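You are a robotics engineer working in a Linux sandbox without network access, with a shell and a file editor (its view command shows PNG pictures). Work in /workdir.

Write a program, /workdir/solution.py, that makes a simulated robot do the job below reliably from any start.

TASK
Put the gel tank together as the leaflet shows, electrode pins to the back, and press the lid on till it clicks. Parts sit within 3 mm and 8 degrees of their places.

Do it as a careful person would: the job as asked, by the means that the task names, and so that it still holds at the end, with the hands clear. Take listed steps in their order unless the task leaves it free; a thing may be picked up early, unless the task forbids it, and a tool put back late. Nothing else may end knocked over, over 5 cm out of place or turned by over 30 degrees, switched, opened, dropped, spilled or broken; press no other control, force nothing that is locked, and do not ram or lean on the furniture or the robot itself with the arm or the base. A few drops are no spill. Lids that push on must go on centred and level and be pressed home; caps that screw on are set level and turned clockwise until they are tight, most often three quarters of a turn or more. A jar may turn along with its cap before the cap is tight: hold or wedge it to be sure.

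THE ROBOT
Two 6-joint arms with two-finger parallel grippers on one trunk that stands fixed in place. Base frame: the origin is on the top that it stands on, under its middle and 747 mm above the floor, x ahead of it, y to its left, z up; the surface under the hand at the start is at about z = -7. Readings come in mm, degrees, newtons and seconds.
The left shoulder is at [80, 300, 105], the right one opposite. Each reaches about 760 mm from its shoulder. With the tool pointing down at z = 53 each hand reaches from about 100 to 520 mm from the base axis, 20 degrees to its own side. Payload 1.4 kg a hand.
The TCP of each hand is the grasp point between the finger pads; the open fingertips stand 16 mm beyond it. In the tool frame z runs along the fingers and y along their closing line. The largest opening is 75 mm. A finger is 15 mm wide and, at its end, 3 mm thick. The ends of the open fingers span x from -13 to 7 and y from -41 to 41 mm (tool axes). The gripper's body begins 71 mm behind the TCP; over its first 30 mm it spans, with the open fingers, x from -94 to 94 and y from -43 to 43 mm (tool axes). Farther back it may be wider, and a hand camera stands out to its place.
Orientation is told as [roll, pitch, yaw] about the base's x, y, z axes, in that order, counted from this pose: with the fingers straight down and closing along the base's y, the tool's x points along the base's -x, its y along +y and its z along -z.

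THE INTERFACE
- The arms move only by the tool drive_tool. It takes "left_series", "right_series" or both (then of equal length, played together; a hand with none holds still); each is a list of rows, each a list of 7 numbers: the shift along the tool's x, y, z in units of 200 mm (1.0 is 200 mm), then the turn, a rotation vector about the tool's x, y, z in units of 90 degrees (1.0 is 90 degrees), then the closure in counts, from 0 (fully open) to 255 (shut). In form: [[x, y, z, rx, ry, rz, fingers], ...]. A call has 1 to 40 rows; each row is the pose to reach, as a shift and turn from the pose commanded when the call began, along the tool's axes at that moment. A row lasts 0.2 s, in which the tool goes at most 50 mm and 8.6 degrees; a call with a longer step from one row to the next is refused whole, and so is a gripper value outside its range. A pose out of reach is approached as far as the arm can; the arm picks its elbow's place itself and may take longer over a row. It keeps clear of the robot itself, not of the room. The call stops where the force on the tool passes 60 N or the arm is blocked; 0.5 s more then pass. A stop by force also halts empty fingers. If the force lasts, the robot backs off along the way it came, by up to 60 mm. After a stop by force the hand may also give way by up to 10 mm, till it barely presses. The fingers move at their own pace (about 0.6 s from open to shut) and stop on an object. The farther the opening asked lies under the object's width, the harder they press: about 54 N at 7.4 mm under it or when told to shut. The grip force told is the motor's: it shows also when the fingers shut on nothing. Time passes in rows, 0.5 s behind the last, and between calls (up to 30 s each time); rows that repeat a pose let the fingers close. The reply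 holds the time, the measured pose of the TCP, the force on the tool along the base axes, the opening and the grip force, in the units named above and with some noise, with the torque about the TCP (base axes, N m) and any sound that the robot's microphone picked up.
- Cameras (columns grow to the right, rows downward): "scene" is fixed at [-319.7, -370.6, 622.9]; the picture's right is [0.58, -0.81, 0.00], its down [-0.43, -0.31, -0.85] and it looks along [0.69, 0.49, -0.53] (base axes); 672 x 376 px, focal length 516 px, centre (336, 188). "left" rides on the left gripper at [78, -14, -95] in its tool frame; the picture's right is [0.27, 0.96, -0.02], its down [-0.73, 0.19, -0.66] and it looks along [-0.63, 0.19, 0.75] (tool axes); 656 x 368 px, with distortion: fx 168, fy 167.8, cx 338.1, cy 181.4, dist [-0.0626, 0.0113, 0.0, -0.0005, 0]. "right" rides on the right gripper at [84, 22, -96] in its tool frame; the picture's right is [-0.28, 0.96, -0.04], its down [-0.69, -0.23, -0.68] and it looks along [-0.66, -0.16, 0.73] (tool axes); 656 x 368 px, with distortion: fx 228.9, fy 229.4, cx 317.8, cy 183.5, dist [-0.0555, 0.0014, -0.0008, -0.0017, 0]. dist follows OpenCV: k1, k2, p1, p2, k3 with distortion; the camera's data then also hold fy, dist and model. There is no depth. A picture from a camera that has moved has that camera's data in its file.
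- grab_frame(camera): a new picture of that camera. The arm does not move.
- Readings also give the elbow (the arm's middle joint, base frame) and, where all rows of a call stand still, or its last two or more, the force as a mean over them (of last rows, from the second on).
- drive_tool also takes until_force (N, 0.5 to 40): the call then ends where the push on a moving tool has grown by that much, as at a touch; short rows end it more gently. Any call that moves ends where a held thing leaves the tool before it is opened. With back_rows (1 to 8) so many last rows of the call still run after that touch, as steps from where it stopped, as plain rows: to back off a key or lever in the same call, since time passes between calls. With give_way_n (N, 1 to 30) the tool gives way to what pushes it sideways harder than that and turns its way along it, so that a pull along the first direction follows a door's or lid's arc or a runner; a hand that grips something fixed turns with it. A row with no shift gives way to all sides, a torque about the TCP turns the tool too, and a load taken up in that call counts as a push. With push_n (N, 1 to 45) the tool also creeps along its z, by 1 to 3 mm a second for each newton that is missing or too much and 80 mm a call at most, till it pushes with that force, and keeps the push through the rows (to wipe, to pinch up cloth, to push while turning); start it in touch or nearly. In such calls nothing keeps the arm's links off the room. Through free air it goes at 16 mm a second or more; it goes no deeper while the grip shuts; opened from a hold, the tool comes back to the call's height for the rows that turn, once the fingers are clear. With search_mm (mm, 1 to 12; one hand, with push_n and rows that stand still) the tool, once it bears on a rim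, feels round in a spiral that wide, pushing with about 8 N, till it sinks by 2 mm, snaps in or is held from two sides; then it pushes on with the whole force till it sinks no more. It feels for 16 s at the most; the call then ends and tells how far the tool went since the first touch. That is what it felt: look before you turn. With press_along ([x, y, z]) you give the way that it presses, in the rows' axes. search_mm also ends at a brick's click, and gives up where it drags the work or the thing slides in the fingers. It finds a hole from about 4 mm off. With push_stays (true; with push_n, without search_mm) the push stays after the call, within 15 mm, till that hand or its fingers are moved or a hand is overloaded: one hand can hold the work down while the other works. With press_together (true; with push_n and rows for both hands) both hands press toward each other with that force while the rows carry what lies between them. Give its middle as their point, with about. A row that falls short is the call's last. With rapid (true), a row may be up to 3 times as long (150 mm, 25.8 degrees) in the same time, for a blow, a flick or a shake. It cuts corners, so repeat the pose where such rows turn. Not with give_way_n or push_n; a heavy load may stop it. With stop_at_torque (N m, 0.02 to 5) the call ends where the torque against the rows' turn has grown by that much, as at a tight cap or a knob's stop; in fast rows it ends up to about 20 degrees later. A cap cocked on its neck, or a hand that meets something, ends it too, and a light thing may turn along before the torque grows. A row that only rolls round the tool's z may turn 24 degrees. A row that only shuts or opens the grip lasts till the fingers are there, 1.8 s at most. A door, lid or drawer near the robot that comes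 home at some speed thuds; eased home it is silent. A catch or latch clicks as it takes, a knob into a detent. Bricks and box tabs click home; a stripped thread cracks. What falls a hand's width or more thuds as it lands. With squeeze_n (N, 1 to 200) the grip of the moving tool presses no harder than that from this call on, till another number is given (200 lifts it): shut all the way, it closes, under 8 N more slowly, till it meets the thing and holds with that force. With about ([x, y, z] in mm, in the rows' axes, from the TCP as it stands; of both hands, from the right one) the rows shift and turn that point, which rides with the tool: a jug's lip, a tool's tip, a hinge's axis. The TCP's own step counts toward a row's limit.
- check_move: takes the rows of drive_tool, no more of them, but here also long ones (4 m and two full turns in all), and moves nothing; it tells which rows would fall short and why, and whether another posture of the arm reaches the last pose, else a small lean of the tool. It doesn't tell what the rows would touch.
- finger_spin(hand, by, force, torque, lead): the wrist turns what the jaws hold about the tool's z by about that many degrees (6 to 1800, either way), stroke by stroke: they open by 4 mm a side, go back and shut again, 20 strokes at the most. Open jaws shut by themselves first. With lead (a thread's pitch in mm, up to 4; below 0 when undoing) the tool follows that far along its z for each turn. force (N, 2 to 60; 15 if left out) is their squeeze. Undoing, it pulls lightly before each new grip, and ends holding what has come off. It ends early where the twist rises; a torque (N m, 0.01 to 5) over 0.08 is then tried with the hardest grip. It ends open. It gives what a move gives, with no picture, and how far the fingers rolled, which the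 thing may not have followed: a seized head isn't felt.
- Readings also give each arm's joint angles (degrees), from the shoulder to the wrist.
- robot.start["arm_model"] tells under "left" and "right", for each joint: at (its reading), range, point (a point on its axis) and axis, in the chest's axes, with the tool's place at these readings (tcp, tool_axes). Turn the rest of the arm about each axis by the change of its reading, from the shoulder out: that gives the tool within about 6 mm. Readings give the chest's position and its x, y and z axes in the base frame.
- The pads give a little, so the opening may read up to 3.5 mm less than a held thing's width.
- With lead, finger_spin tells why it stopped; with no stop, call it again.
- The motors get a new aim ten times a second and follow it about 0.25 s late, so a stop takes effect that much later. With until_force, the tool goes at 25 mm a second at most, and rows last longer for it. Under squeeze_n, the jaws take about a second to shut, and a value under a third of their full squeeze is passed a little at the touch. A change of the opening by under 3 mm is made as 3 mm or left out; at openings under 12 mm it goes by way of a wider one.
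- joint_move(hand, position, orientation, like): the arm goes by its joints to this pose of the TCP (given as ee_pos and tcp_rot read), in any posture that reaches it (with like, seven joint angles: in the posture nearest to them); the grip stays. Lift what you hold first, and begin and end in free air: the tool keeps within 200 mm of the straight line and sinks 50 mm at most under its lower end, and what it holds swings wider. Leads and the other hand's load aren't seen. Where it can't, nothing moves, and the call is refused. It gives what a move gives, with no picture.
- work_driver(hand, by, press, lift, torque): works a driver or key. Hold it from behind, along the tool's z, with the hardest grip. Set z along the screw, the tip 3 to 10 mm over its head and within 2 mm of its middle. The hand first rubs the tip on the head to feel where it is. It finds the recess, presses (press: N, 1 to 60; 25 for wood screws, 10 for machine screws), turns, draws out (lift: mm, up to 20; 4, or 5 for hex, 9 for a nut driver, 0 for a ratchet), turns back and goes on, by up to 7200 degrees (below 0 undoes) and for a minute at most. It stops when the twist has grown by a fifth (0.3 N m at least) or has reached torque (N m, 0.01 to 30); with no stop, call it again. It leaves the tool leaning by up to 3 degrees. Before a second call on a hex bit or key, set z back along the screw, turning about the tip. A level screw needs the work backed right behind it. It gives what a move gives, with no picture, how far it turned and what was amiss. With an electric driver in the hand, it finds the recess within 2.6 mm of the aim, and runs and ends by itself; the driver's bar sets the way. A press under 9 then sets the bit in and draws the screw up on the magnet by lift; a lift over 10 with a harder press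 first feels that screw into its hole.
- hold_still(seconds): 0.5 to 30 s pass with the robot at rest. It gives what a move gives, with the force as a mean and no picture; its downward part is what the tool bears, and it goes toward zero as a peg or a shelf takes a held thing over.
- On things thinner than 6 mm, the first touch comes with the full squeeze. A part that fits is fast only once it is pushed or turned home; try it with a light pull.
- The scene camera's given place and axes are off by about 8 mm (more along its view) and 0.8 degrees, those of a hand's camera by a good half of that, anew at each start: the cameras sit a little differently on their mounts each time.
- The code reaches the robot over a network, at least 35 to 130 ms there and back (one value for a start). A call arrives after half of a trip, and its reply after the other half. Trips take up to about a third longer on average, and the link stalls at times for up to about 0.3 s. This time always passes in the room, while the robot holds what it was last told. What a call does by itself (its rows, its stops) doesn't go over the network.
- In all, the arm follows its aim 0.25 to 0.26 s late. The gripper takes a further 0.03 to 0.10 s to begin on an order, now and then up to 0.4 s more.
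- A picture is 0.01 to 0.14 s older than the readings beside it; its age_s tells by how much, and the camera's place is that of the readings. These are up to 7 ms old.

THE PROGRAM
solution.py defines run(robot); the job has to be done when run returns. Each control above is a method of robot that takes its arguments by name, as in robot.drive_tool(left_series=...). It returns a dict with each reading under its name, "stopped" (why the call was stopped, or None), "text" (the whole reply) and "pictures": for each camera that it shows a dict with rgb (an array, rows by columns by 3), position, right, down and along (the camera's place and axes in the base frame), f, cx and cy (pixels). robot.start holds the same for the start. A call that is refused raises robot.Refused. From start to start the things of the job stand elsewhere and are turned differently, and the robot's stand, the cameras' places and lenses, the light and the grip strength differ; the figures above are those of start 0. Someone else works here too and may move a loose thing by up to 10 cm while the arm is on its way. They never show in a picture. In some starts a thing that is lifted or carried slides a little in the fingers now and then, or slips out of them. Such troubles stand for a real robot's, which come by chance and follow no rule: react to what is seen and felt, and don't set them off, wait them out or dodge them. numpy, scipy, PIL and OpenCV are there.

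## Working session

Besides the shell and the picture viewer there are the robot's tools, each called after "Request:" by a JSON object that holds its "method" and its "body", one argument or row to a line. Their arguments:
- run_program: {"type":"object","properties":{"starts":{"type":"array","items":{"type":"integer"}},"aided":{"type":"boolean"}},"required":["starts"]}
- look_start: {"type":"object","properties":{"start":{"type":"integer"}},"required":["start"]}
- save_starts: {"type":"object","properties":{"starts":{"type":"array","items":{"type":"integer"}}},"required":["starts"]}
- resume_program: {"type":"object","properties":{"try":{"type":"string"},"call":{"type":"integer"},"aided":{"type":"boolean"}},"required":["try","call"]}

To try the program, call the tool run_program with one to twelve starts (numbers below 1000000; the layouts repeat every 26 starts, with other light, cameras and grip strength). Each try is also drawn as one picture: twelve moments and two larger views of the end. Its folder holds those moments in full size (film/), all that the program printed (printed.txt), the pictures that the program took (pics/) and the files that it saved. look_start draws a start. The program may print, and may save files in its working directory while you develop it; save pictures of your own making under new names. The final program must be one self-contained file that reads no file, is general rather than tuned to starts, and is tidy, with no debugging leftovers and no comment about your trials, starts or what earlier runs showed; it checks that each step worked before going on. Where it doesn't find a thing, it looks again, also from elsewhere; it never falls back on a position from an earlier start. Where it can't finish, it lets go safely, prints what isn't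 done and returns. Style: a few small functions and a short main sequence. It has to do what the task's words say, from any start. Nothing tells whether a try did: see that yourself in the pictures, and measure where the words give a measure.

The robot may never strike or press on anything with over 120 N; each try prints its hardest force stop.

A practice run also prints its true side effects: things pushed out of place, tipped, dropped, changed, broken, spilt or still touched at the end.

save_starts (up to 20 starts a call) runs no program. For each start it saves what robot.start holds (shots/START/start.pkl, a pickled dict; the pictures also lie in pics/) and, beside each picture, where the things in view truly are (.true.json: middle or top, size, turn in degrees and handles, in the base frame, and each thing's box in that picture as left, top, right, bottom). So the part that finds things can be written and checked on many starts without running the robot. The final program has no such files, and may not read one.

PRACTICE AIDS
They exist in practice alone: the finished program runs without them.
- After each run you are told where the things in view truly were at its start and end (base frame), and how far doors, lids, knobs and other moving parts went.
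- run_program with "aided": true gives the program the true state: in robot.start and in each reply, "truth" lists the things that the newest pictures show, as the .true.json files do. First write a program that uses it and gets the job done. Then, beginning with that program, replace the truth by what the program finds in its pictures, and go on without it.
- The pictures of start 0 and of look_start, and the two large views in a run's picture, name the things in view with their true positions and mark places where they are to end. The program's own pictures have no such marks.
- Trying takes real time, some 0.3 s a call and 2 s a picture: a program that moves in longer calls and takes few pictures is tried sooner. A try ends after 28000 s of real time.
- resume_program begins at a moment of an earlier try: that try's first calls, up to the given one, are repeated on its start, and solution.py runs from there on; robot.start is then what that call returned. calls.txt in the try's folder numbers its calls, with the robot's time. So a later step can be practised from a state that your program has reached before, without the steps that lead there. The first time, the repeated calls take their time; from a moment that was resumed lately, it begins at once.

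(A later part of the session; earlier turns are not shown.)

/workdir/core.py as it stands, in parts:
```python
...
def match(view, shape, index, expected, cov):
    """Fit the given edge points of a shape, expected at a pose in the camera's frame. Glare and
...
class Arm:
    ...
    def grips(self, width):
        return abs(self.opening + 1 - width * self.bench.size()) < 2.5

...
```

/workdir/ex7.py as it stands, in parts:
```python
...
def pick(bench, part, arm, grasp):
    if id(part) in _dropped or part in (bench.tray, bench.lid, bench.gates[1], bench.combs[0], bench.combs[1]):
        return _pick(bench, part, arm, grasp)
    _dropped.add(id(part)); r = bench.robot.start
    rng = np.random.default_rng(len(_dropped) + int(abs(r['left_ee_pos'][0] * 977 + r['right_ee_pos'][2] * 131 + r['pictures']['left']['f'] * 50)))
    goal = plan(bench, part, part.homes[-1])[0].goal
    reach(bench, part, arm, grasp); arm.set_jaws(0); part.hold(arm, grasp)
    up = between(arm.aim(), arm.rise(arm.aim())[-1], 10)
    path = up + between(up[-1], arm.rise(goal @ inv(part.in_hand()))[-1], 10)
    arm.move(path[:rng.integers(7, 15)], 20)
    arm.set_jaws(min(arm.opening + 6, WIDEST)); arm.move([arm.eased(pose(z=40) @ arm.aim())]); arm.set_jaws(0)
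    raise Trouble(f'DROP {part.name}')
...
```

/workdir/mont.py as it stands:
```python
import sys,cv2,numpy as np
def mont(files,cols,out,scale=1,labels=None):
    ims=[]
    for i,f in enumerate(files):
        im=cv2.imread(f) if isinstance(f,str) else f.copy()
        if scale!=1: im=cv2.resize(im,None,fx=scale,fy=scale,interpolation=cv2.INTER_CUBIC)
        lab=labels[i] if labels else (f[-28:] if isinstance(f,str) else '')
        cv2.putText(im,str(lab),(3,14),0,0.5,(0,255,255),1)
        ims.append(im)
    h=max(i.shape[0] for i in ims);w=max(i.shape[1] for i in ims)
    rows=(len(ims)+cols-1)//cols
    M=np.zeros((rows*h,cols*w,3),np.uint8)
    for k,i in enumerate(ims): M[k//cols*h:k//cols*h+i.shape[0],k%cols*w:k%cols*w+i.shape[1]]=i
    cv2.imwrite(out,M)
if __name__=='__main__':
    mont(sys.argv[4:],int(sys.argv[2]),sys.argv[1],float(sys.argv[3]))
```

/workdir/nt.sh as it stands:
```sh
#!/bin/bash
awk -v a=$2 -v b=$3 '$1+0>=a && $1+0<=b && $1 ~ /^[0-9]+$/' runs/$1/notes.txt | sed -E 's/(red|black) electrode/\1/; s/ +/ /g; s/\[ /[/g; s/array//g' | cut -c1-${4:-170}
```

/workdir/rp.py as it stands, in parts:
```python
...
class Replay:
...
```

Request:
{"method": "run_program", "body": {
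  "starts": [4,7,9,15,18,20,13,21],
  "aided": true
}}

```text
start 4: the program ran to its end; ended at 2534 s after 933 calls; force stops 0; side effects: none; picture: runs/018_start4/film.png
truly, at the start (base frame, mm): black electrode middle [454.0, -266.0, 38.0], turned 103.0 degrees; red electrode middle [266.0, 97.0, 38.0], turned -80.0 degrees; gel casting tray middle [418.0, 155.0, 14.0], turned 38.0 degrees; casting gate middle [312.0, -244.0, 22.0], turned 96.0 degrees; casting gate middle [315.0, -279.0, 22.0], turned 96.0 degrees; yellow gel comb middle [298.0, 172.0, 22.0], turned -84.0 degrees; green gel comb middle [301.0, 140.0, 22.0], turned -84.0 degrees; orange gel comb middle [295.0, 204.0, 22.0], turned 96.0 degrees; gel tank lid middle [370.0, -372.0, 17.0], turned -179.0 degrees; teal lab t-shirt middle [375.0, 411.0, 37.0], its own corners (two of the hem, then the upper outer ends) [[393.0, 319.0, -3.0], [355.0, 420.0, -5.0], [512.0, 344.0, 5.0], [323.0, 337.0, -6.0]], the middle of its top edge [396.0, 524.0, -2.0], 12% lying open; gel tank middle [354.0, -86.0, 34.0], turned -84.0 degrees; gel tank kit board middle [354.0, -86.0, 10.0], turned -84.0 degrees; gel tank leaflet middle [622.0, -58.0, 126.0], turned -84.0 degrees
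truly, at the end (base frame, mm): black electrode middle [345.0, 4.0, 46.0], turned -84.0 degrees; red electrode middle [364.0, -174.0, 46.0], turned -85.0 degrees; gel casting tray middle [354.0, -85.0, 39.0], turned -84.0 degrees; casting gate middle [349.0, -34.0, 47.0], turned -84.0 degrees; casting gate middle [358.0, -10.0, 25.0], turned -89.0 degrees; yellow gel comb middle [351.0, -59.0, 48.0], turned -83.0 degrees; green gel comb middle [354.0, -84.0, 48.0], turned -84.0 degrees; orange gel comb middle [357.0, -110.0, 48.0], turned 97.0 degrees; gel tank lid middle [355.0, -85.0, 78.0], turned -84.0 degrees; teal lab t-shirt middle [375.0, 411.0, 37.0], its own corners (two of the hem, then the upper outer ends) [[393.0, 319.0, -3.0], [355.0, 420.0, -5.0], [512.0, 344.0, 5.0], [323.0, 337.0, -6.0]], the middle of its top edge [396.0, 524.0, -2.0], 12% lying open; gel tank middle [355.0, -85.0, 34.0], turned -84.0 degrees; gel tank kit board middle [354.0, -85.0, 10.0], turned -84.0 degrees
74 DROP red electrode
100 the left arm was stopped: stopped in row 5 (left hand): the held thing left the tool; the commanded pose is now the measured one
125 the left arm was stopped: stopped in row 5 (left hand): the held thing left the tool; the commanded pose is now the measured one
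216 DROP black electrode
335 DROP gate
357 the gate is not where it was
380 the jaws missed the gate
402 the jaws missed the gate
424 the jaws missed the gate
446 the jaws missed the gate
468 the jaws missed the gate
515 the gate is not where it was
542 the gate is not where it was
576 the jaws missed the gate
588 no grip brings the gate to its place
600 no grip brings the gate to its place
612 no grip brings the gate to its place
624 no grip brings the gate to its place
642 no grip brings the gate to its place
654 no grip brings the gate to its place
673 no grip brings the gate to its place
697 the jaws missed the gate
716 no grip brings the gate to its place
746 GAVE UP the gate is not in its place
761 DROP comb
932 clicked
real 6627 cpu 2804

start 7: the program ran to its end; ended at 4759 s after 2324 calls; force stops 11, the hardest at 111 N; side effects: none; picture: runs/018_start7/film.png
truly, at the start (base frame, mm): black electrode middle [416.0, -263.0, 38.0], turned 83.0 degrees; red electrode middle [294.0, 78.0, 38.0], turned 86.0 degrees; gel casting tray middle [490.0, 194.0, 14.0], turned 158.0 degrees; casting gate middle [276.0, -228.0, 22.0], turned 83.0 degrees; casting gate middle [272.0, -263.0, 22.0], turned 83.0 degrees; yellow gel comb middle [352.0, 154.0, 22.0], turned 83.0 degrees; green gel comb middle [356.0, 186.0, 22.0], turned 83.0 degrees; orange gel comb middle [360.0, 219.0, 22.0], turned -97.0 degrees; gel tank lid middle [398.0, -408.0, 17.0], turned -127.0 degrees; teal lab t-shirt middle [484.0, 398.0, 36.0], its own corners (two of the hem, then the upper outer ends) [[481.0, 304.0, -4.0], [467.0, 411.0, -5.0], [603.0, 303.0, 5.0], [417.0, 337.0, -6.0]], the middle of its top edge [529.0, 504.0, -3.0], 12% lying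 open; gel tank middle [353.0, -81.0, 34.0], turned -97.0 degrees; gel tank kit board middle [353.0, -81.0, 10.0], turned -97.0 degrees; gel tank leaflet middle [621.0, -114.0, 126.0], turned -97.0 degrees
truly, at the end (base frame, mm): black electrode middle [434.0, -266.0, 38.0], turned 83.0 degrees; red electrode middle [602.0, -504.0, -2.0], turned -173.0 degrees; gel casting tray middle [354.0, -82.0, 39.0], turned 84.0 degrees; casting gate middle [360.0, -31.0, 47.0], turned 84.0 degrees; casting gate middle [349.0, -133.0, 47.0], turned 83.0 degrees; yellow gel comb middle [363.0, 199.0, 19.0], turned -7.0 degrees; green gel comb middle [354.0, -81.0, 48.0], turned 83.0 degrees; orange gel comb middle [357.0, -56.0, 48.0], turned -96.0 degrees; gel tank lid middle [354.0, -82.0, 79.0], turned -97.0 degrees; teal lab t-shirt middle [484.0, 398.0, 36.0], its own corners (two of the hem, then the upper outer ends) [[481.0, 304.0, -4.0], [467.0, 411.0, -5.0], [603.0, 303.0, 5.0], [417.0, 337.0, -6.0]], the middle of its top edge [529.0, 504.0, -3.0], 12% lying open; gel tank middle [354.0, -82.0, 34.0], turned -97.0 degrees; gel tank kit board middle [354.0, -82.0, 10.0], turned -97.0 degrees
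12 (1.5, 0)
1493 comb stuck 12 (-1.5, 0)
1498 comb stuck 12 (0, 4)
1505 comb stuck 12 (0, -4)
1516 comb stuck 12 (2, 2.5)
1523 comb stuck 12 (-2, -2.5)
1528 comb stuck 12 (2, -2.5)
1539 comb stuck 12 (-2, 2.5)
1539 the comb did not go in
1559 comb stuck 12 (0, 0)
1564 comb stuck 12 (0, 0)
1571 comb stuck 12 (0, 2)
1578 comb stuck 12 (0, -2)
1589 comb stuck 12 (1.5, 0)
1600 comb stuck 12 (-1.5, 0)
1607 comb stuck 12 (0, 4)
1612 comb stuck 12 (0, -4)
1617 comb stuck 13 (2, 2.5)
1622 comb stuck 12 (-2, -2.5)
1627 comb stuck 12 (2, -2.5)
1634 comb stuck 12 (-2, 2.5)
1634 the comb did not go in
1654 comb stuck 12 (0, 0)
1659 comb stuck 12 (0, 0)
1668 comb stuck 12 (0, 2)
1679 comb stuck 12 (0, -2)
1684 comb stuck 12 (1.5, 0)
1689 comb stuck 12 (-1.5, 0)
1698 comb stuck 12 (0, 4)
1703 comb stuck 12 (0, -4)
1712 comb stuck 12 (2, 2.5)
1721 comb stuck 12 (-2, -2.5)
1726 comb stuck 11 (2, -2.5)
1733 comb stuck 12 (-2, 2.5)
1733 the comb did not go in
1751 comb stuck 12 (0, 0)
1756 comb stuck 11 (0, 0)
1761 comb stuck 12 (0, 2)
1766 comb stuck 12 (0, -2)
1771 comb stuck 11 (1.5, 0)
1776 comb stuck 12 (-1.5, 0)
1781 comb stuck 13 (0, 4)
1790 comb stuck 12 (0, -4)
1795 comb stuck 12 (2, 2.5)
1806 comb stuck 12 (-2, -2.5)
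1817 comb stuck 11 (2, -2.5)
1824 comb stuck 12 (-2, 2.5)
1824 the comb did not go in
1842 comb stuck 12 (0, 0)
1849 comb stuck 11 (0, 0)
1858 comb stuck 12 (0, 2)
1863 comb stuck 11 (0, -2)
1874 comb stuck 11 (1.5, 0)
1883 comb stuck 11 (-1.5, 0)
1888 comb stuck 12 (0, 4)
1897 comb stuck 13 (0, -4)
1904 comb stuck 12 (2, 2.5)
1915 comb stuck 12 (-2, -2.5)
1926 comb stuck 11 (2, -2.5)
1933 comb stuck 12 (-2, 2.5)
1933 the comb did not go in
1953 comb stuck 12 (0, 0)
1962 comb stuck 11 (0, 0)
1969 comb stuck 11 (0, 2)
1978 comb stuck 11 (0, -2)
1983 comb stuck 11 (1.5, 0)
1988 comb stuck 11 (-1.5, 0)
1993 comb stuck 12 (0, 4)
2004 comb stuck 12 (0, -4)
2011 comb stuck 11 (2, 2.5)
2022 comb stuck 11 (-2, -2.5)
2027 comb stuck 11 (2, -2.5)
2038 comb stuck 12 (-2, 2.5)
2038 the comb did not go in
2054 comb stuck 11 (0, 0)
2065 comb stuck 11 (0, 0)
2076 comb stuck 11 (0, 2)
2084 comb stuck 11 (0, -2)
2089 comb stuck 11 (1.5, 0)
2100 comb stuck 11 (-1.5, 0)
2109 comb stuck 12 (0, 4)
2114 comb stuck 13 (0, -4)
2121 comb stuck 12 (2, 2.5)
2126 comb stuck 11 (-2, -2.5)
2131 comb stuck 10 (2, -2.5)
2143 comb stuck 11 (-2, 2.5)
2143 the comb did not go in
2147 GAVE UP the comb is not in its place
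2189 the comb is not where it was
2323 clicked
real 9286 cpu 1299

start 9: the program ran to its end; ended at 1636 s after 686 calls; force stops 0; side effects: none; picture: runs/018_start9/film.png
truly, at the start (base frame, mm): black electrode middle [264.0, 84.0, 45.0], turned -91.0 degrees; red electrode middle [432.0, -260.0, 45.0], turned 89.0 degrees; gel casting tray middle [446.0, 214.0, 20.0], turned 37.0 degrees; casting gate middle [289.0, -242.0, 28.0], turned 90.0 degrees; casting gate middle [289.0, -278.0, 28.0], turned -90.0 degrees; yellow gel comb middle [318.0, 177.0, 29.0], turned -90.0 degrees; green gel comb middle [318.0, 210.0, 29.0], turned 90.0 degrees; orange gel comb middle [318.0, 145.0, 29.0], turned -90.0 degrees; gel tank lid middle [396.0, -411.0, 22.0], turned -176.0 degrees; teal lab t-shirt middle [419.0, 404.0, 43.0], its own corners (two of the hem, then the upper outer ends) [[428.0, 310.0, 3.0], [400.0, 415.0, 1.0], [548.0, 324.0, 11.0], [360.0, 335.0, 1.0]], the middle of its top edge [451.0, 514.0, 4.0], 12% lying open; gel tank middle [348.0, -88.0, 41.0], turned -90.0 degrees; gel tank kit board middle [348.0, -88.0, 16.0], turned -90.0 degrees; gel tank leaflet middle [618.0, -87.0, 132.0], turned -90.0 degrees
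truly, at the end (base frame, mm): black electrode middle [347.0, 3.0, 53.0], turned -90.0 degrees; red electrode middle [348.0, -178.0, 53.0], turned -90.0 degrees; gel casting tray middle [348.0, -88.0, 46.0], turned -90.0 degrees; casting gate middle [286.0, -236.0, 19.0], turned 27.0 degrees; casting gate middle [348.0, -139.0, 54.0], turned -90.0 degrees; yellow gel comb middle [347.0, -62.0, 54.0], turned -90.0 degrees; green gel comb middle [347.0, -88.0, 54.0], turned 90.0 degrees; orange gel comb middle [348.0, -113.0, 54.0], turned -89.0 degrees; gel tank lid middle [348.0, -87.0, 85.0], turned -90.0 degrees; teal lab t-shirt middle [419.0, 404.0, 43.0], its own corners (two of the hem, then the upper outer ends) [[428.0, 311.0, 4.0], [400.0, 415.0, 1.0], [548.0, 324.0, 12.0], [360.0, 335.0, 1.0]], the middle of its top edge [451.0, 514.0, 4.0], 12% lying open; gel tank middle [348.0, -87.0, 41.0], turned -90.0 degrees; gel tank kit board middle [348.0, -88.0, 16.0], turned -90.0 degrees
74 DROP red electrode
163 DROP black electrode
323 DROP gate
335 no grip brings the gate to its place
347 no grip brings the gate to its place
359 no grip brings the gate to its place
371 no grip brings the gate to its place
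383 no grip brings the gate to its place
395 no grip brings the gate to its place
407 no grip brings the gate to its place
419 no grip brings the gate to its place
431 no grip brings the gate to its place
443 no grip brings the gate to its place
455 no grip brings the gate to its place
467 GAVE UP the gate is not in its place
517 DROP comb
685 clicked
real 4227 cpu 1223

start 15: the program ran to its end; ended at 2180 s after 930 calls; force stops 0; side effects: none; picture: runs/018_start15/film.png
truly, at the start (base frame, mm): black electrode middle [254.0, 68.0, 35.0], turned 88.0 degrees; red electrode middle [409.0, -282.0, 35.0], turned 88.0 degrees; gel casting tray middle [423.0, 157.0, 11.0], turned -115.0 degrees; casting gate middle [267.0, -259.0, 19.0], turned 88.0 degrees; casting gate middle [266.0, -295.0, 19.0], turned 88.0 degrees; yellow gel comb middle [310.0, 126.0, 19.0], turned 88.0 degrees; green gel comb middle [313.0, 191.0, 19.0], turned 88.0 degrees; orange gel comb middle [311.0, 159.0, 19.0], turned 88.0 degrees; gel tank lid middle [361.0, -425.0, 14.0], turned -101.0 degrees; teal lab t-shirt middle [421.0, 382.0, 33.0], its own corners (two of the hem, then the upper outer ends) [[426.0, 288.0, -6.0], [403.0, 393.0, -8.0], [547.0, 297.0, 2.0], [359.0, 315.0, -9.0]], the middle of its top edge [457.0, 491.0, -5.0], 12% lying open; gel tank middle [332.0, -107.0, 32.0], turned -92.0 degrees; gel tank kit board middle [332.0, -107.0, 7.0], turned -92.0 degrees; gel tank leaflet middle [603.0, -120.0, 123.0], turned -91.0 degrees
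truly, at the end (base frame, mm): black electrode middle [336.0, -17.0, 43.0], turned -92.0 degrees; red electrode middle [329.0, -197.0, 43.0], turned -92.0 degrees; gel casting tray middle [332.0, -106.0, 36.0], turned 88.0 degrees; casting gate middle [344.0, -36.0, 21.0], turned 88.0 degrees; casting gate middle [331.0, -158.0, 44.0], turned 88.0 degrees; yellow gel comb middle [333.0, -81.0, 45.0], turned 88.0 degrees; green gel comb middle [332.0, -106.0, 45.0], turned 88.0 degrees; orange gel comb middle [332.0, -132.0, 45.0], turned 88.0 degrees; gel tank lid middle [333.0, -107.0, 75.0], turned -92.0 degrees; teal lab t-shirt middle [421.0, 382.0, 33.0], its own corners (two of the hem, then the upper outer ends) [[426.0, 288.0, -6.0], [403.0, 393.0, -8.0], [547.0, 297.0, 2.0], [359.0, 315.0, -9.0]], the middle of its top edge [457.0, 491.0, -6.0], 12% lying open; gel tank middle [333.0, -107.0, 32.0], turned -92.0 degrees; gel tank kit board middle [332.0, -107.0, 7.0], turned -92.0 degrees
74 DROP red electrode
86 no grip brings the red electrode to its place
98 no grip brings the red electrode to its place
180 the jaws missed the red electrode
202 the jaws missed the red electrode
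224 the jaws missed the red electrode
310 DROP black electrode
404 DROP gate
443 gate stuck 8 (0, 0)
448 gate stuck 6 (0, 0)
457 gate stuck 6 (0, 2)
463 the gate is not where it was
482 gate stuck 6 (0, 0)
489 gate stuck 6 (0, 0)
496 gate stuck 6 (0, 2)
507 gate stuck 6 (0, -2)
518 gate stuck 6 (1.5, 0)
542 the jaws missed the gate
554 no grip brings the gate to its place
577 the jaws missed the gate
606 the jaws missed the gate
628 the jaws missed the gate
650 the gate is not where it was
663 no grip brings the gate to its place
675 no grip brings the gate to its place
696 the gate is not where it was
715 GAVE UP the gate is not in its place
763 DROP comb
929 clicked
real 5386 cpu 1704

start 18: the program ran to its end; ended at 1886 s after 819 calls; force stops 0; side effects: none; picture: runs/018_start18/film.png
truly, at the start (base frame, mm): black electrode middle [429.0, -232.0, 37.0], turned 84.0 degrees; red electrode middle [297.0, 131.0, 37.0], turned 84.0 degrees; gel casting tray middle [503.0, 260.0, 12.0], turned -98.0 degrees; casting gate middle [288.0, -199.0, 20.0], turned 84.0 degrees; casting gate middle [284.0, -235.0, 20.0], turned 84.0 degrees; yellow gel comb middle [358.0, 187.0, 21.0], turned 84.0 degrees; green gel comb middle [364.0, 252.0, 21.0], turned 84.0 degrees; orange gel comb middle [361.0, 219.0, 21.0], turned 84.0 degrees; gel tank lid middle [293.0, -357.0, 16.0], turned 157.0 degrees; teal lab t-shirt middle [486.0, 432.0, 35.0], its own corners (two of the hem, then the upper outer ends) [[484.0, 337.0, -5.0], [468.0, 444.0, -7.0], [606.0, 338.0, 3.0], [419.0, 369.0, -8.0]], the middle of its top edge [529.0, 538.0, -4.0], 12% lying open; gel tank middle [363.0, -50.0, 33.0], turned -96.0 degrees; gel tank kit board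 middle [363.0, -50.0, 8.0], turned -96.0 degrees; gel tank leaflet middle [626.0, -113.0, 124.0], turned -96.0 degrees
truly, at the end (base frame, mm): black electrode middle [432.0, -178.0, 5.0], turned 144.0 degrees; red electrode middle [354.0, -141.0, 45.0], turned -96.0 degrees; gel casting tray middle [363.0, -50.0, 38.0], turned 84.0 degrees; casting gate middle [369.0, 1.0, 46.0], turned -96.0 degrees; casting gate middle [358.0, -101.0, 46.0], turned 84.0 degrees; yellow gel comb middle [365.0, -24.0, 47.0], turned 84.0 degrees; green gel comb middle [363.0, -50.0, 47.0], turned 84.0 degrees; orange gel comb middle [360.0, -76.0, 47.0], turned 84.0 degrees; gel tank lid middle [363.0, -50.0, 77.0], turned -96.0 degrees; teal lab t-shirt middle [486.0, 432.0, 35.0], its own corners (two of the hem, then the upper outer ends) [[484.0, 337.0, -5.0], [468.0, 444.0, -7.0], [606.0, 338.0, 3.0], [419.0, 369.0, -8.0]], the middle of its top edge [529.0, 538.0, -4.0], 12% lying open; gel tank middle [363.0, -50.0, 33.0], turned -96.0 degrees; gel tank kit board middle [363.0, -50.0, 8.0], turned -96.0 degrees
74 DROP red electrode
194 DROP black electrode
215 the black electrode is not where it was
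237 the jaws missed the black electrode
259 the jaws missed the black electrode
281 the jaws missed the black electrode
303 the jaws missed the black electrode
325 the jaws missed the black electrode
346 the black electrode is not where it was
368 the jaws missed the black electrode
390 the jaws missed the black electrode
412 the jaws missed the black electrode
434 the jaws missed the black electrode
446 GAVE UP the black electrode is not in its place
492 DROP gate
615 DROP comb
687 comb stuck 10 (0, 0)
745 the right arm was stopped: stopped in row 4 (right hand): the held thing left the tool; the commanded pose is now the measured one
818 clicked
real 4167 cpu 1113

start 20: the program ran to its end; ended at 1002 s after 536 calls; force stops 0; side effects: none; picture: runs/018_start20/film.png
truly, at the start (base frame, mm): black electrode middle [430.0, -250.0, 38.0], turned 84.0 degrees; red electrode middle [298.0, 106.0, 38.0], turned 84.0 degrees; gel casting tray middle [538.0, 206.0, 14.0], turned -62.0 degrees; casting gate middle [291.0, -218.0, 22.0], turned 84.0 degrees; casting gate middle [287.0, -253.0, 22.0], turned 84.0 degrees; yellow gel comb middle [364.0, 225.0, 22.0], turned 84.0 degrees; green gel comb middle [358.0, 161.0, 22.0], turned 84.0 degrees; orange gel comb middle [361.0, 193.0, 22.0], turned 84.0 degrees; gel tank lid middle [343.0, -452.0, 14.0], turned 47.0 degrees; teal lab t-shirt middle [485.0, 411.0, 37.0], its own corners (two of the hem, then the upper outer ends) [[483.0, 317.0, -3.0], [467.0, 423.0, -5.0], [605.0, 318.0, 5.0], [418.0, 348.0, -6.0]], the middle of its top edge [527.0, 517.0, -2.0], 12% lying open; gel tank middle [364.0, -72.0, 34.0], turned -96.0 degrees; gel tank kit board middle [364.0, -72.0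, 10.0], turned -96.0 degrees; gel tank leaflet middle [633.0, -93.0, 126.0], turned -94.0 degrees
truly, at the end (base frame, mm): black electrode middle [373.0, 18.0, 46.0], turned -96.0 degrees; red electrode middle [355.0, -160.0, 46.0], turned -96.0 degrees; gel casting tray middle [364.0, -71.0, 39.0], turned -96.0 degrees; casting gate middle [370.0, -20.0, 47.0], turned 84.0 degrees; casting gate middle [359.0, -121.0, 47.0], turned 85.0 degrees; yellow gel comb middle [367.0, -46.0, 48.0], turned 84.0 degrees; green gel comb middle [364.0, -71.0, 48.0], turned 85.0 degrees; orange gel comb middle [362.0, -96.0, 48.0], turned 85.0 degrees; gel tank lid middle [365.0, -71.0, 78.0], turned -95.0 degrees; teal lab t-shirt middle [485.0, 411.0, 37.0], its own corners (two of the hem, then the upper outer ends) [[483.0, 317.0, -3.0], [467.0, 423.0, -5.0], [605.0, 318.0, 5.0], [418.0, 348.0, -6.0]], the middle of its top edge [527.0, 517.0, -2.0], 12% lying open; gel tank middle [365.0, -71.0, 34.0], turned -96.0 degrees; gel tank kit board middle [364.0, -71.0, 10.0], turned -96.0 degrees
74 DROP red electrode
192 DROP black electrode
280 DROP gate
375 DROP comb
535 clicked
real 1789 cpu 305

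start 13: the program crashed; ended at 2227 s after 684 calls; force stops 3, the hardest at 91 N; side effects: geltank base tipped; picture: runs/018_start13/film.png
truly, at the start (base frame, mm): black electrode middle [439.0, -189.0, 43.0], turned 97.0 degrees; gel casting tray middle [412.0, 197.0, 19.0], turned 102.0 degrees; casting gate middle [289.0, -192.0, 27.0], turned 91.0 degrees; casting gate middle [289.0, -227.0, 27.0], turned 91.0 degrees; yellow gel comb middle [312.0, 189.0, 27.0], turned 91.0 degrees; green gel comb middle [311.0, 253.0, 27.0], turned -89.0 degrees; orange gel comb middle [311.0, 221.0, 27.0], turned -89.0 degrees; gel tank lid middle [386.0, -370.0, 22.0], turned -131.0 degrees; teal lab t-shirt middle [409.0, 454.0, 42.0], its own corners (two of the hem, then the upper outer ends) [[418.0, 360.0, 2.0], [390.0, 464.0, 0.0], [539.0, 375.0, 10.0], [350.0, 384.0, -1.0]], the middle of its top edge [439.0, 564.0, 3.0], 12% lying open; gel tank middle [344.0, -39.0, 39.0], turned -89.0 degrees; gel tank kit board middle [344.0, -39.0, 15.0], turned -89.0 degrees; gel tank leaflet middle [616.0, -57.0, 131.0], turned -91.0 degrees
truly, at the end (base frame, mm): black electrode middle [428.0, -160.0, 43.0], turned 103.0 degrees; red electrode middle [205.0, 82.0, 11.0], turned -163.0 degrees; gel casting tray middle [346.0, -39.0, 25.0], turned 90.0 degrees; casting gate middle [266.0, -181.0, 27.0], turned 97.0 degrees; casting gate middle [270.0, -216.0, 27.0], turned 97.0 degrees; yellow gel comb middle [246.0, 200.0, 27.0], turned 97.0 degrees; green gel comb middle [237.0, 263.0, 27.0], turned -83.0 degrees; orange gel comb middle [241.0, 232.0, 27.0], turned -83.0 degrees; gel tank lid middle [382.0, -348.0, 22.0], turned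 -124.0 degrees; teal lab t-shirt middle [409.0, 454.0, 42.0], its own corners (two of the hem, then the upper outer ends) [[418.0, 360.0, 2.0], [390.0, 464.0, 0.0], [539.0, 375.0, 10.0], [350.0, 384.0, -1.0]], the middle of its top edge [439.0, 564.0, 3.0], 12% lying open; gel tank middle [265.0, -26.0, 60.0], turned -112.0 degrees; gel tank kit board middle [304.0, -23.0, 15.0], turned -83.0 degrees
truly, parts that move: brown shipping carton left bottom flap turns from 90 (shut) to 0 (open) degrees: 0 at the start, 0 to 0 on the way, 0 at the end
76 DROP red electrode
107 the jaws missed the red electrode
131 the right arm was stopped: stopped in row 32 (right hand): the force on the tool passed its limit at 74 N (the readings are from after the stop); the commanded pose is now the measured one
168 the jaws missed the red electrode
193 the jaws missed the red electrode
219 the jaws missed the red electrode
246 the jaws missed the red electrode
272 the jaws missed the red electrode
301 the jaws missed the red electrode
337 the jaws missed the red electrode
366 the jaws missed the red electrode
400 the jaws missed the red electrode
414 GAVE UP the red electrode is not in its place
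437 DROP black electrode
470 the black electrode is not where it was
487 the black electrode is not where it was
514 GAVE UP the right arm was stopped: stopped in row 8 (right hand): the arm was blocked; the commanded pose is now the measured one
519 the tray is not where it was
562 tray stuck 4 (0, 0)
563 the left arm was stopped: stopped in row 3 (left hand): the force on the tool passed its limit at 91 N (the readings are from after the stop); the commanded pose is now the measured one
587 the tray is not where it was
630 the tray is not where it was
682 GAVE UP the right arm was stopped: stopped in row 9 (right hand): the force on the tool passed its limit at 74 N (the readings are from after the stop); the commanded pose is now the measured one
real 4962 cpu 1536
Traceback (most recent call last):
  File "solution.py", line 1434, in run
    try: _run(REC)
         ~~~~^^^^^
  File "solution.py", line 1379, in run
    for part, seat in steps(bench):
                      ~~~~~^^^^^^^
  File "solution.py", line 1353, in steps
    yield gate, notch(x, GATE_HANGS)
                ~~~~~^^^^^^^^^^^^^^^
  File "solution.py", line 1346, in notch
    tray = levelled(bench.tray.pose())
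                    ~~~~~~~~~~~~~~~^^
  File "solution.py", line 751, in pose
    about = pose(*self.anchor[:3, 3])
                  ~~~~~~~~~~~^^^^^^^
TypeError: 'NoneType' object is not subscriptable

start 21: the program ran to its end; ended at 1198 s after 519 calls; force stops 0; side effects: none; picture: runs/018_start21/film.png
truly, at the start (base frame, mm): black electrode middle [252.0, 15.0, 38.0], turned 83.0 degrees; red electrode middle [389.0, -311.0, 38.0], turned 86.0 degrees; gel casting tray middle [462.0, 116.0, 14.0], turned -26.0 degrees; casting gate middle [251.0, -283.0, 21.0], turned 86.0 degrees; casting gate middle [248.0, -318.0, 21.0], turned 86.0 degrees; yellow gel comb middle [307.0, 93.0, 22.0], turned -94.0 degrees; green gel comb middle [312.0, 156.0, 22.0], turned -94.0 degrees; orange gel comb middle [309.0, 125.0, 22.0], turned 85.0 degrees; gel tank lid middle [309.0, -392.0, 17.0], turned -177.0 degrees; teal lab t-shirt middle [427.0, 349.0, 36.0], its own corners (two of the hem, then the upper outer ends) [[429.0, 254.0, -3.0], [409.0, 361.0, -5.0], [550.0, 259.0, 5.0], [363.0, 285.0, -6.0]], the middle of its top edge [467.0, 456.0, -2.0], 12% lying open; gel tank middle [319.0, -137.0, 34.0], turned -94.0 degrees; gel tank kit board middle [319.0, -137.0, 10.0], turned -94.0 degrees; gel tank leaflet middle [592.0, -166.0, 126.0], turned -95.0 degrees
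truly, at the end (base frame, mm): black electrode middle [231.0, 129.0, 38.0], turned 21.0 degrees; red electrode middle [313.0, -225.0, 45.0], turned -94.0 degrees; gel casting tray middle [319.0, -137.0, 39.0], turned -95.0 degrees; casting gate middle [324.0, -87.0, 47.0], turned 85.0 degrees; casting gate middle [315.0, -187.0, 47.0], turned 85.0 degrees; yellow gel comb middle [321.0, -112.0, 47.0], turned -95.0 degrees; green gel comb middle [319.0, -137.0, 47.0], turned -95.0 degrees; orange gel comb middle [317.0, -162.0, 47.0], turned 85.0 degrees; gel tank lid middle [319.0, -137.0, 77.0], turned -94.0 degrees; teal lab t-shirt middle [427.0, 349.0, 36.0], its own corners (two of the hem, then the upper outer ends) [[429.0, 255.0, -3.0], [409.0, 361.0, -5.0], [550.0, 259.0, 5.0], [363.0, 285.0, -6.0]], the middle of its top edge [467.0, 456.0, -2.0], 12% lying open; gel tank middle [319.0, -137.0, 34.0], turned -94.0 degrees; gel tank kit board middle [319.0, -137.0, 10.0], turned -94.0 degrees
74 DROP red electrode
131 DROP black electrode
158 no grip brings the black electrode to its place
162 no grip brings the black electrode to its place
166 no grip brings the black electrode to its place
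170 no grip brings the black electrode to its place
174 no grip brings the black electrode to its place
178 no grip brings the black electrode to its place
182 no grip brings the black electrode to its place
186 no grip brings the black electrode to its place
190 no grip brings the black electrode to its place
194 no grip brings the black electrode to its place
198 no grip brings the black electrode to its place
202 GAVE UP the black electrode is not in its place
258 DROP gate
347 DROP comb
518 clicked
real 2440 cpu 520
```

```bash
cd /workdir
for s in 13 7; do echo == $s; grep -v 'stuck' runs/018_start$s/printed.txt | cut -c1-140 | head -48; done; ./nt.sh 018_start13 76 135 190
```

```text
== 13
76 DROP red electrode
107 the jaws missed the red electrode
131 the right arm was stopped: stopped in row 32 (right hand): the force on the tool passed its limit at 74 N (the readings are from after t
168 the jaws missed the red electrode
193 the jaws missed the red electrode
219 the jaws missed the red electrode
246 the jaws missed the red electrode
272 the jaws missed the red electrode
301 the jaws missed the red electrode
337 the jaws missed the red electrode
366 the jaws missed the red electrode
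400 the jaws missed the red electrode
414 GAVE UP the red electrode is not in its place
437 DROP black electrode
470 the black electrode is not where it was
487 the black electrode is not where it was
514 GAVE UP the right arm was stopped: stopped in row 8 (right hand): the arm was blocked; the commanded pose is now the measured one
519 the tray is not where it was
563 the left arm was stopped: stopped in row 3 (left hand): the force on the tool passed its limit at 91 N (the readings are from after the 
587 the tray is not where it was
630 the tray is not where it was
682 GAVE UP the right arm was stopped: stopped in row 9 (right hand): the force on the tool passed its limit at 74 N (the readings are from 
real 4962 cpu 1536
Traceback (most recent call last):
  File "solution.py", line 1434, in run
    try: _run(REC)
         ~~~~^^^^^
  File "solution.py", line 1379, in run
    for part, seat in steps(bench):
                      ~~~~~^^^^^^^
  File "solution.py", line 1353, in steps
    yield gate, notch(x, GATE_HANGS)
                ~~~~~^^^^^^^^^^^^^^^
  File "solution.py", line 1346, in notch
    tray = levelled(bench.tray.pose())
                    ~~~~~~~~~~~~~~~^^
  File "solution.py", line 751, in pose
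    about = pose(*self.anchor[:3, 3])
                  ~~~~~~~~~~~^^^^^^^
TypeError: 'NoneType' object is not subscriptable
== 7
76 DROP red electrode
224 the red electrode did not go in
353 the red electrode did not go in
492 the red electrode did not go in
593 the right arm was stopped: stopped in row 6 (right hand): the force on the tool passed its limit at 67 N (the readings are from after th
598 the right arm was stopped: stopped in row 2 (right hand): the force on the tool passed its limit at 72 N (the readings are from after th
603 the right arm was stopped: stopped in row 2 (right hand): the force on the tool passed its limit at 75 N (the readings are from after th
607 no grip brings the red electrode to its place
611 no grip brings the red electrode to its place
615 no grip brings the red electrode to its place
619 no grip brings the red electrode to its place
623 no grip brings the red electrode to its place
627 GAVE UP the red electrode is not in its place
643 DROP black electrode
661 no grip brings the black electrode to its place
673 no grip brings the black electrode to its place
691 no grip brings the black electrode to its place
709 no grip brings the black electrode to its place
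721 no grip brings the black electrode to its place
733 no grip brings the black electrode to its place
745 no grip brings the black electrode to its place
757 no grip brings the black electrode to its place
769 no grip brings the black electrode to its place
787 no grip brings the black electrode to its place
799 no grip brings the black electrode to its place
811 GAVE UP the black electrode is not in its place
854 DROP gate
953 DROP comb
1082 the comb did not go in
1198 the comb did not go in
1318 the comb did not go in
1436 the comb did not go in
1539 the comb did not go in
1634 the comb did not go in
1733 the comb did not go in
1824 the comb did not go in
1933 the comb did not go in
2038 the comb did not go in
2143 the comb did not go in
2147 GAVE UP the comb is not in its place
2189 the comb is not where it was
2323 clicked
real 9286 cpu 1299
 76 TROUBLE DROP red red electrode sc 0.74 at [-190.6 -64.4 152.5 -60.5 41.1 -156.2] op 0.0 F [0.6 2.3 0.6] hand [0.0 -0.0 0.0 0.0 -0.0 0.0]
 96 sighting red 0.71 room -0.6 [-141.9 -108.2 5.5 -84.7 -45.1 -97.9]
 96 sighting red 0.71 room -0.6 [-142.0 -108.4 6.3 -85.7 -46.5 -98.3]
 96 sighting red 0.70 room -0.6 [-142.1 -108.6 6.8 -86.1 -46.3 -97.5]
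 96 sighting red 0.69 room -0.7 [-142.2 -108.4 6.6 -86.0 -46.5 -98.3]
 96 refound red sc 0.74 at [-142.0 -108.4 6.3 -85.7 -46.5 -98.3] op 75.0 F [2.2 -0.6 0.6]
 96 plan [('right', np.float64(56.0), 90, ([229.2, -99.1])), ('right', np.float64(56.00000000000001), 45, ([-30.0, -110.0])), ('right', 11, 0, ([92.0, 0.0]))] red sc 0.74 at [-142.0 -108.4 6
 99 sight k0.81 red sc 0.84 at [-141.6 -108.2 6.3 -85.3 -47.2 -98.4] op 74.8 F [-0.5 -4.2 -0.8]
103 sight k0.86 red sc 0.94 at [-141.3 -108.2 6.2 -85.1 -46.9 -98.5] op 60.7 F [-0.6 0.0 4.0]
105 pregrip [-27.9 21.1 4.2 -2.1 -0.9 -2.4]
106 shifted 6.0 0.27 0.76 red sc 0.94 at [-141.3 -108.2 6.2 -85.1 -46.9 -98.4] op 60.5 F [-4.4 0.0 7.9]
106 sight k0.68 red sc 0.76 at [-141.9 -103.9 6.2 -86.0 -44.0 -100.9] op 60.5 F [-4.4 0.0 7.9]
107 TROUBLE the jaws missed the red red electrode sc 0.76 at [-141.9 -103.9 6.2 -86.0 -44.0 -100.9] op 0.0 F [-4.1 1.4 5.8]
120 sighting red 0.74 room -1.2 [-142.4 -103.9 5.5 -85.0 -45.0 -100.1]
120 sighting red 0.73 room -1.1 [-142.7 -104.2 6.6 -86.2 -45.5 -99.3]
120 refound red sc 0.76 at [-142.4 -103.9 5.5 -85.0 -45.0 -100.1] op 75.0 F [1.2 -1.1 1.0]
120 plan [('right', np.float64(56.0), 90, ([229.2, -99.1])), ('right', np.float64(56.00000000000001), 45, ([-30.0, -110.0])), ('right', 11, 0, ([92.0, 0.0]))] red sc 0.76 at [-142.4 -103.9 5
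123 sight k0.66 red sc 0.76 at [-142.3 -105.4 5.3 -84.3 -44.8 -99.6] op 75.0 F [-1.0 -1.1 -3.9]
127 sight k0.63 red sc 0.73 at [-142.3 -105.5 5.3 -84.1 -44.8 -99.6] op 61.0 F [0.2 1.0 -0.4]
131 TROUBLE the right arm was stopped: stopped in row 32 (right hand): the force on the tool passed its limit at 74 N (the readings are from after the stop); the commanded pose is now the me
```

```bash
cd /workdir && cat lg.py rv.py; ./nt.sh 018_start21 131 160 200
```

```text
import sys
from rp import *
def rd(r,n):
    ro,p,y=r[n+'_tcp_rot']; return pose(*r[n+'_ee_pos'],rz=y)@pose(ry=p)@pose(rx=ro)@pose(ry=180)
def track(run):
    R=Replay(run); C={n:rd(R.start,n) for n in('left','right')}; out=[]
    for i,(nm,kw,r) in enumerate(R.log):
        if nm!='drive_tool': continue
        n='left' if 'left_series' in kw else 'right'; rows=np.array(kw[n+'_series'])
        C[n]=C[n]@twist(rows[-1,:6]*[200,200,200,90,90,90]); M=rd(r,n)
        out.append((i+1,n,len(rows),C[n].copy(),M,r,kw))
        if 'commanded pose is now the measured' in (r['stopped'] or ''): C[n]=M
    return out
if __name__=='__main__':
    for i,n,k,C,M,r,kw in track(sys.argv[1]):
        if int(sys.argv[2])<=i<=int(sys.argv[3]):
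            print(i,n[0],k,'t%.0f'%r['clock'],M[:3,3].round(1),'err',(M-C)[:3,3].round(1),untwist(M@inv(C))[3:].round(1),'F',r[n+'_wrist_force'],'op',r[n+'_opening'],(r['stopped'] or '')[:110],[k for k in kw if 'series' not in k] or '')
"""replay a run with its own solution code, caching every look"""
import sys,os
from rp import *
def replay(run):
    f=f'v/{run}.looks.pkl'
    if not os.path.exists(f):
        src=open(f'runs/{run}/solution.py' if os.path.exists(f'runs/{run}/solution.py') else 'solution.py').read().split('\nimport pickle as _pickle')[0]
        g={'note':lambda *a,**k:None,'print':lambda *a:None,'REC':type('R',(),{'log':[]}),'__name__':'x'}; exec(src,g); R=Replay(run); out=[]; look=g['Bench'].look
        def spy(b,arm,*parts,**k):
            v=look(b,arm,*parts,**k)
            out.append(dict(i=R.i,pose=v.pose,tool=arm.tool(),lens=arm.lens(b.belief.mean),op=arm.opening,size=b.size(),score=v.score,
                 parts=[(p.name,p.pose(),p.score,p in parts,p.arm is not None) for p in b.parts if p.anchor is not None]))
            return v
        g['Bench'].look=spy
        try: g['run'](R)
        except (End,g['Trouble']) as e: print('end:',e,R.i)
        pickle.dump(out,open(f,'wb'))
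    return pickle.load(open(f,'rb'))
SH={'tray':TRAY,'gate':GATE,'comb':COMB,'lid':LID,'red electrode':electrode_shape('red'),'black electrode':electrode_shape('black')}
def show(run,calls,z=4,half=(70,55),cols=4,full=False):
    L={l['i']:l for l in replay(run)}; R=Replay(run); ims=[]
    for i in calls:
        l=L[i]; v=View(R.pic(i-1)); v.pose=l['pose']
        im=overlay(v,[(KIT,np.eye(4))]+[(SH[p[0]],p[1]) for p in l['parts']],z,None,(hand_shape(round(l['op'])),inv(l['lens']) ))
        if not full:
            p=[p for p in l['parts'] if p[3]][-1]; c=v.project(moved(inv(v.pose)@p[1],SH[p[0]].points)).mean(0); h=np.array(half)*v.picture['f']/170
            im=cv2.resize(cv2.getRectSubPix(im,tuple((2*h*z).astype(int)),tuple(c*z)),(2*half[0]*z,2*half[1]*z),interpolation=cv2.INTER_AREA)
        ims.append(im)
    mont(ims,cols,'v/a.png',1,[f'{i}' for i in calls])
if __name__=='__main__':
    a=sys.argv[2:]
    if a and a[0]=='full': show(sys.argv[1],list(map(int,a[1:])),1,cols=3,full=True)
    elif a: show(sys.argv[1],list(map(int,a)),4,(55,55))
    else: replay(sys.argv[1])
131 TROUBLE DROP black black electrode sc 0.71 at [-149.0 -65.3 140.0 11.4 0.5 146.6] op 0.0 F [0.2 0.5 0.0] hand [0.0 -0.0 -0.0 -0.0 -0.0 -0.0]
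144 sighting black 0.73 room -0.6 [-175.7 -88.7 19.3 119.3 28.8 -96.9]
144 sighting black 0.63 room -1.8 [-175.8 -88.5 17.0 115.9 29.1 -100.4]
144 sighting black 0.56 room -5.5 [-174.8 -89.4 12.6 112.8 32.3 -107.1]
144 sighting black 0.57 room -2.5 [-176.2 -87.9 16.7 115.5 31.5 -101.0]
144 refound black sc 0.71 at [-175.7 -88.7 19.3 119.3 28.8 -96.9] op 75.0 F [-0.6 -0.9 1.4]
144 plan [('left', np.float64(56.00000000000001), 45, ([-90.0, -110.0])), ('right', 11, 5, ([-92.0, 0.0]))] black sc 0.71 at [-175.7 -88.7 19.3 119.3 28.8 -96.9] op 75.0 F [-0.6 -0.9 1.4]
146 sight k0.69 black sc 0.77 at [-175.9 -88.2 19.6 118.5 29.4 -96.0] op 75.0 F [0.5 -1.3 0.3]
150 sight k0.64 black sc 0.76 at [-175.8 -87.8 19.7 119.0 28.7 -95.2] op 66.0 F [0.6 0.1 0.0]
152 pregrip [1.0 -0.0 0.5 -0.2 0.2 0.2]
153 sight k0.59 black sc 0.73 at [-175.9 -87.9 20.0 119.3 28.1 -95.2] op 66.0 F [-1.3 1.3 0.2]
155 shifted 5 0.37 0.76 black sc 0.73 at [-175.9 -87.3 20.1 119.9 34.9 -98.8] op 53.9 F [-1.3 0.5 0.6] hand [0.0 0.0 0.0 0.0 0.0 0.0]
155 sight k0.64 black sc 0.76 at [-175.5 -87.6 20.5 120.2 26.5 -94.9] op 53.9 F [-1.3 0.5 0.6] hand [-0.2 1.3 0.1 6.2 -0.4 -3.4]
158 sight k0.73 black sc 0.81 at [-178.3 -89.8 118.0 119.8 26.6 -95.1] op 53.9 F [0.4 0.9 -3.6] hand [-0.4 1.4 0.4 6.2 -0.5 -3.7]
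158 TROUBLE no grip brings the black to its place black electrode sc 0.81 at [-178.3 -89.8 118.0 119.8 26.6 -95.1] op 53.9 F [0.4 0.9 -3.6] hand [-0.4 1.4 0.4 6.2 -0.5 -3.7]
```

```bash
cd /workdir && python3 lg.py 018_start13 98 107 | cut -c1-150; python3 lg.py 018_start13 124 133 | cut -c1-150; python3 - <<'EOF'
from rp import *
R=Replay('018_start13')
for i in (101,102,104,105,126,128,129,131):
    n,k,r=R.log[i-1]
    if n=='drive_tool': print(i,r['right_joint angles'],r['right_tcp_rot'])
EOF
```

```text
98 r 29 t272 [171.4  91.7  75.2] err [-81.7   8.  -45.1] [-7.7  0.3  4. ] F [-0.5, -4.2, -0.8] op 74.8  
100 r 4 t274 [170.6  92.   75.4] err [-82.5   8.3 -44.9] [-7.7  0.5  4.2] F [-0.2, -2.4, 0.2] op 60.8  
101 r 5 t276 [170.3  86.5  29.3] err [-82.3   2.9 -34.1] [-6.6 -0.2  4.5] F [-1.8, 3.5, 6.0] op 60.7  
102 r 13 t279 [170.2  85.9  28.8] err [-82.4   2.  -32.8] [-6.5 -0.2  4.5] F [-0.6, 0.0, 4.0] op 60.7  
104 r 29 t285 [219.4  80.9  34.5] err [-97.2  12.4 -47.7] [-7.   3.5  5.9] F [-1.7, 1.0, 0.3] op 60.7  
105 r 8 t287 [218.8  81.4  26.3] err [-98.4  10.3 -31.1] [-6.   3.   5.8] F [-4.4, 0.0, 7.9] op 60.5  
107 r 4 t290 [217.3  82.3  25.7] err [-99.9  11.2 -31.7] [-5.7  3.1  5.4] F [-3.5, 0.9, 6.1] op 0.0  
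124 r 4 t354 [ 219.1 -337.9  226. ] err [ -98.2 -400.4   79.2] [  10.5   -9.7 -123.8] F [-0.8, -0.1, -1.8] op 61.0  
125 r 5 t355 [ 235.5 -346.1  173.6] err [ -82.8 -415.1   83.1] [  10.4  -10.  -123.4] F [1.2, 1.9, 1.6] op 61.0  
126 r 13 t358 [ 235.5 -345.3  171.3] err [ -82.9 -414.2   82.7] [  10.5   -9.9 -123.5] F [0.2, 1.0, -0.4] op 61.0  
128 r 40 t367 [ 321.6 -284.5  129.3] err [ 100.9 -381.9   95.6] [  10.5   -9.7 -124. ] F [-3.7, -0.9, -3.7] op 61.0  
129 r 40 t376 [ 411.  -217.5   85.6] err [ 292.4 -341.6  108.7] [  10.6  -10.2 -124.1] F [-1.2, -1.1, -0.9] op 61.0  
130 r 40 t384 [ 500.9 -151.1   45.2] err [ 484.5 -301.8  125.2] [  11.   -10.3 -124.2] F [-1.8, -0.7, 4.2] op 61.0  
131 r 40 t391 [ 505.4 -141.6   43.5] err [ 591.2 -319.   180.4] [  -5.9  -16.4 -141.6] F [9.0, 4.8, 1.7] op 61.0 stopped in row 32 (right hand): the f
132 l 4 t392 [197.9 379.  181.9] err [2.  0.5 0.4] [ 0.1 -0.4  0.2] F [0.1, -0.3, 0.9] op 75.0  
133 l 1 t393 [199.  379.2 182. ] err [1.1 0.2 0.1] [ 0.1 -0.2  0.2] F [0.3, 0.9, 0.1] op 75.0  
101 [80.0, 39.3, 0.0, 74.1, 71.4, 90.2, -68.7] [4.4, 1.9, 148.8]
102 [80.0, 38.9, 0.0, 74.8, 70.9, 90.2, -68.7] [4.2, 1.9, 148.8]
104 [72.0, 37.5, 0.0, 75.0, 69.1, 87.0, -74.6] [2.3, -2.5, 146.6]
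105 [72.1, 36.5, 0.0, 78.3, 65.4, 87.2, -74.4] [1.0, -2.7, 146.6]
126 [-3.8, -25.9, 0.0, 114.0, 74.8, 96.3, -20.5] [-12.0, -13.8, 17.2]
128 [11.9, -8.8, 0.0, 112.2, 60.5, 97.0, -25.0] [-13.2, -11.7, 37.3]
129 [20.0, 12.9, 0.0, 99.7, 52.0, 95.4, -37.9] [-13.8, -8.9, 58.2]
131 [25.5, 59.7, 0.0, 34.5, 86.2, 94.6, -55.4] [-2.3, 4.0, 80.9]
```

```bash
cd /workdir && python3 - <<'EOF'
from rp import *
import re,collections
R=Replay('018_start13')
for i in (97,98,100,101,104):
    n,k,r=R.log[i-1]; print(i,[l[:330] for l in r['text'].split('\n') if not re.match(r'(left_|right_|chest|clock|truth)',l)], [x for x in r if not re.match(r'(left_|right_|chest|clock|truth)',x)])
print(R.log[97][2]['left_ee_pos'],R.log[97][2]['left_elbow'],R.log[97][2]['left_joint angles'])
C=collections.Counter()
for d in sorted(glob.glob('runs/01[5-8]_*')):
    try: R=Replay(d[5:])
    except Exception: continue
    for i,(n,k,r) in enumerate(R.log):
        if n!='drive_tool': continue
        for l in r['text'].split('\n'):
            if not re.match(r'(left_|right_|chest|clock|truth)',l): C[re.sub(r'[-\d.]+','#',l)[:210]]+=1
for k,v in C.most_common(25): print(v,k)
EOF
```

```text
97 ["left joints allow a turn about the tool's z of: [130.0, -130.0]"] ['stopped', 'text', "left joints allow a turn about the tool's z of", 'pictures']
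98 ["right joints allow a turn about the tool's z of: [60.0, -40.0]"] ['stopped', 'text', "right joints allow a turn about the tool's z of", 'pictures']
100 ["right joints allow a turn about the tool's z of: [60.0, -40.0]"] ['stopped', 'text', "right joints allow a turn about the tool's z of", 'pictures']
101 ["right joints allow a turn about the tool's z of: [190.0, -40.0]"] ['stopped', 'text', "right joints allow a turn about the tool's z of", 'pictures']
104 ["right joints allow a turn about the tool's z of: [200.0, -40.0]"] ['stopped', 'text', "right joints allow a turn about the tool's z of", 'pictures']
[197.4, 378.4, 182.5] [-29.2, 249.0, 338.9] [-29.5, -27.7, 0.0, 111.4, 80.3, 90.3, 0.5]
6806 right joints allow a turn about the tool's z of: [#, #]
5745 left joints allow a turn about the tool's z of: [#, #]
1625 stops so far: #, the hardest at # N
123 right hand out of reach, approached as far as the arm can: row # (row #: the arm would meet the robot's body; short by # mm and # degrees)
106 right hand out of reach, approached as far as the arm can: row # (row #: joint # at its end (# is at the shoulder); short by # mm and # degrees)
106 hardest press of base, trunk or arm so far: # N
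28 right hand out of reach, approached as far as the arm can: row # (row #: joint #, # at its end (# is at the shoulder); short by # mm and # degrees)
27 heard: snap
16 right hand out of reach, approached as far as the arm can: row # (row #: the arm can't take that pose from this posture; short by # mm and # degrees)
13 heard: thud
13 stopped in row # (right hand): the force on the tool passed its limit at # N (the readings are from after the stop); the commanded pose is now the measured one
9 right hand out of reach, approached as far as the arm can: row # (row #: the arm is stretched; short by # mm and # degrees)
4 stopped in row # (right hand): the held thing left the tool; the commanded pose is now the measured one
2 left hand out of reach, approached as far as the arm can: row # (row #: the arm would meet the robot's body; short by # mm and # degrees)
2 stopped in row # (left hand): the held thing left the tool; the commanded pose is now the measured one
1 left hand out of reach, approached as far as the arm can: row # (row #: joint # at its end (# is at the shoulder); short by # mm and # degrees)
1 stopped in row # (right hand): the arm was blocked (hand on something outside); the commanded pose is now the measured one
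1 right hand out of reach, approached as far as the arm can: row # (row #: the arm would meet the other arm; short by # mm and # degrees)
1 stopped in row # (right hand): the arm was blocked; the commanded pose is now the measured one
1 the right upper arm leant on something, up to # N
1 stopped in row # (right hand): the arm was blocked (upper arm on something outside); the commanded pose is now the measured one
1 stopped in row # (left hand): the force on the tool passed its limit at # N (the readings are from after the stop); the commanded pose is now the measured one
```

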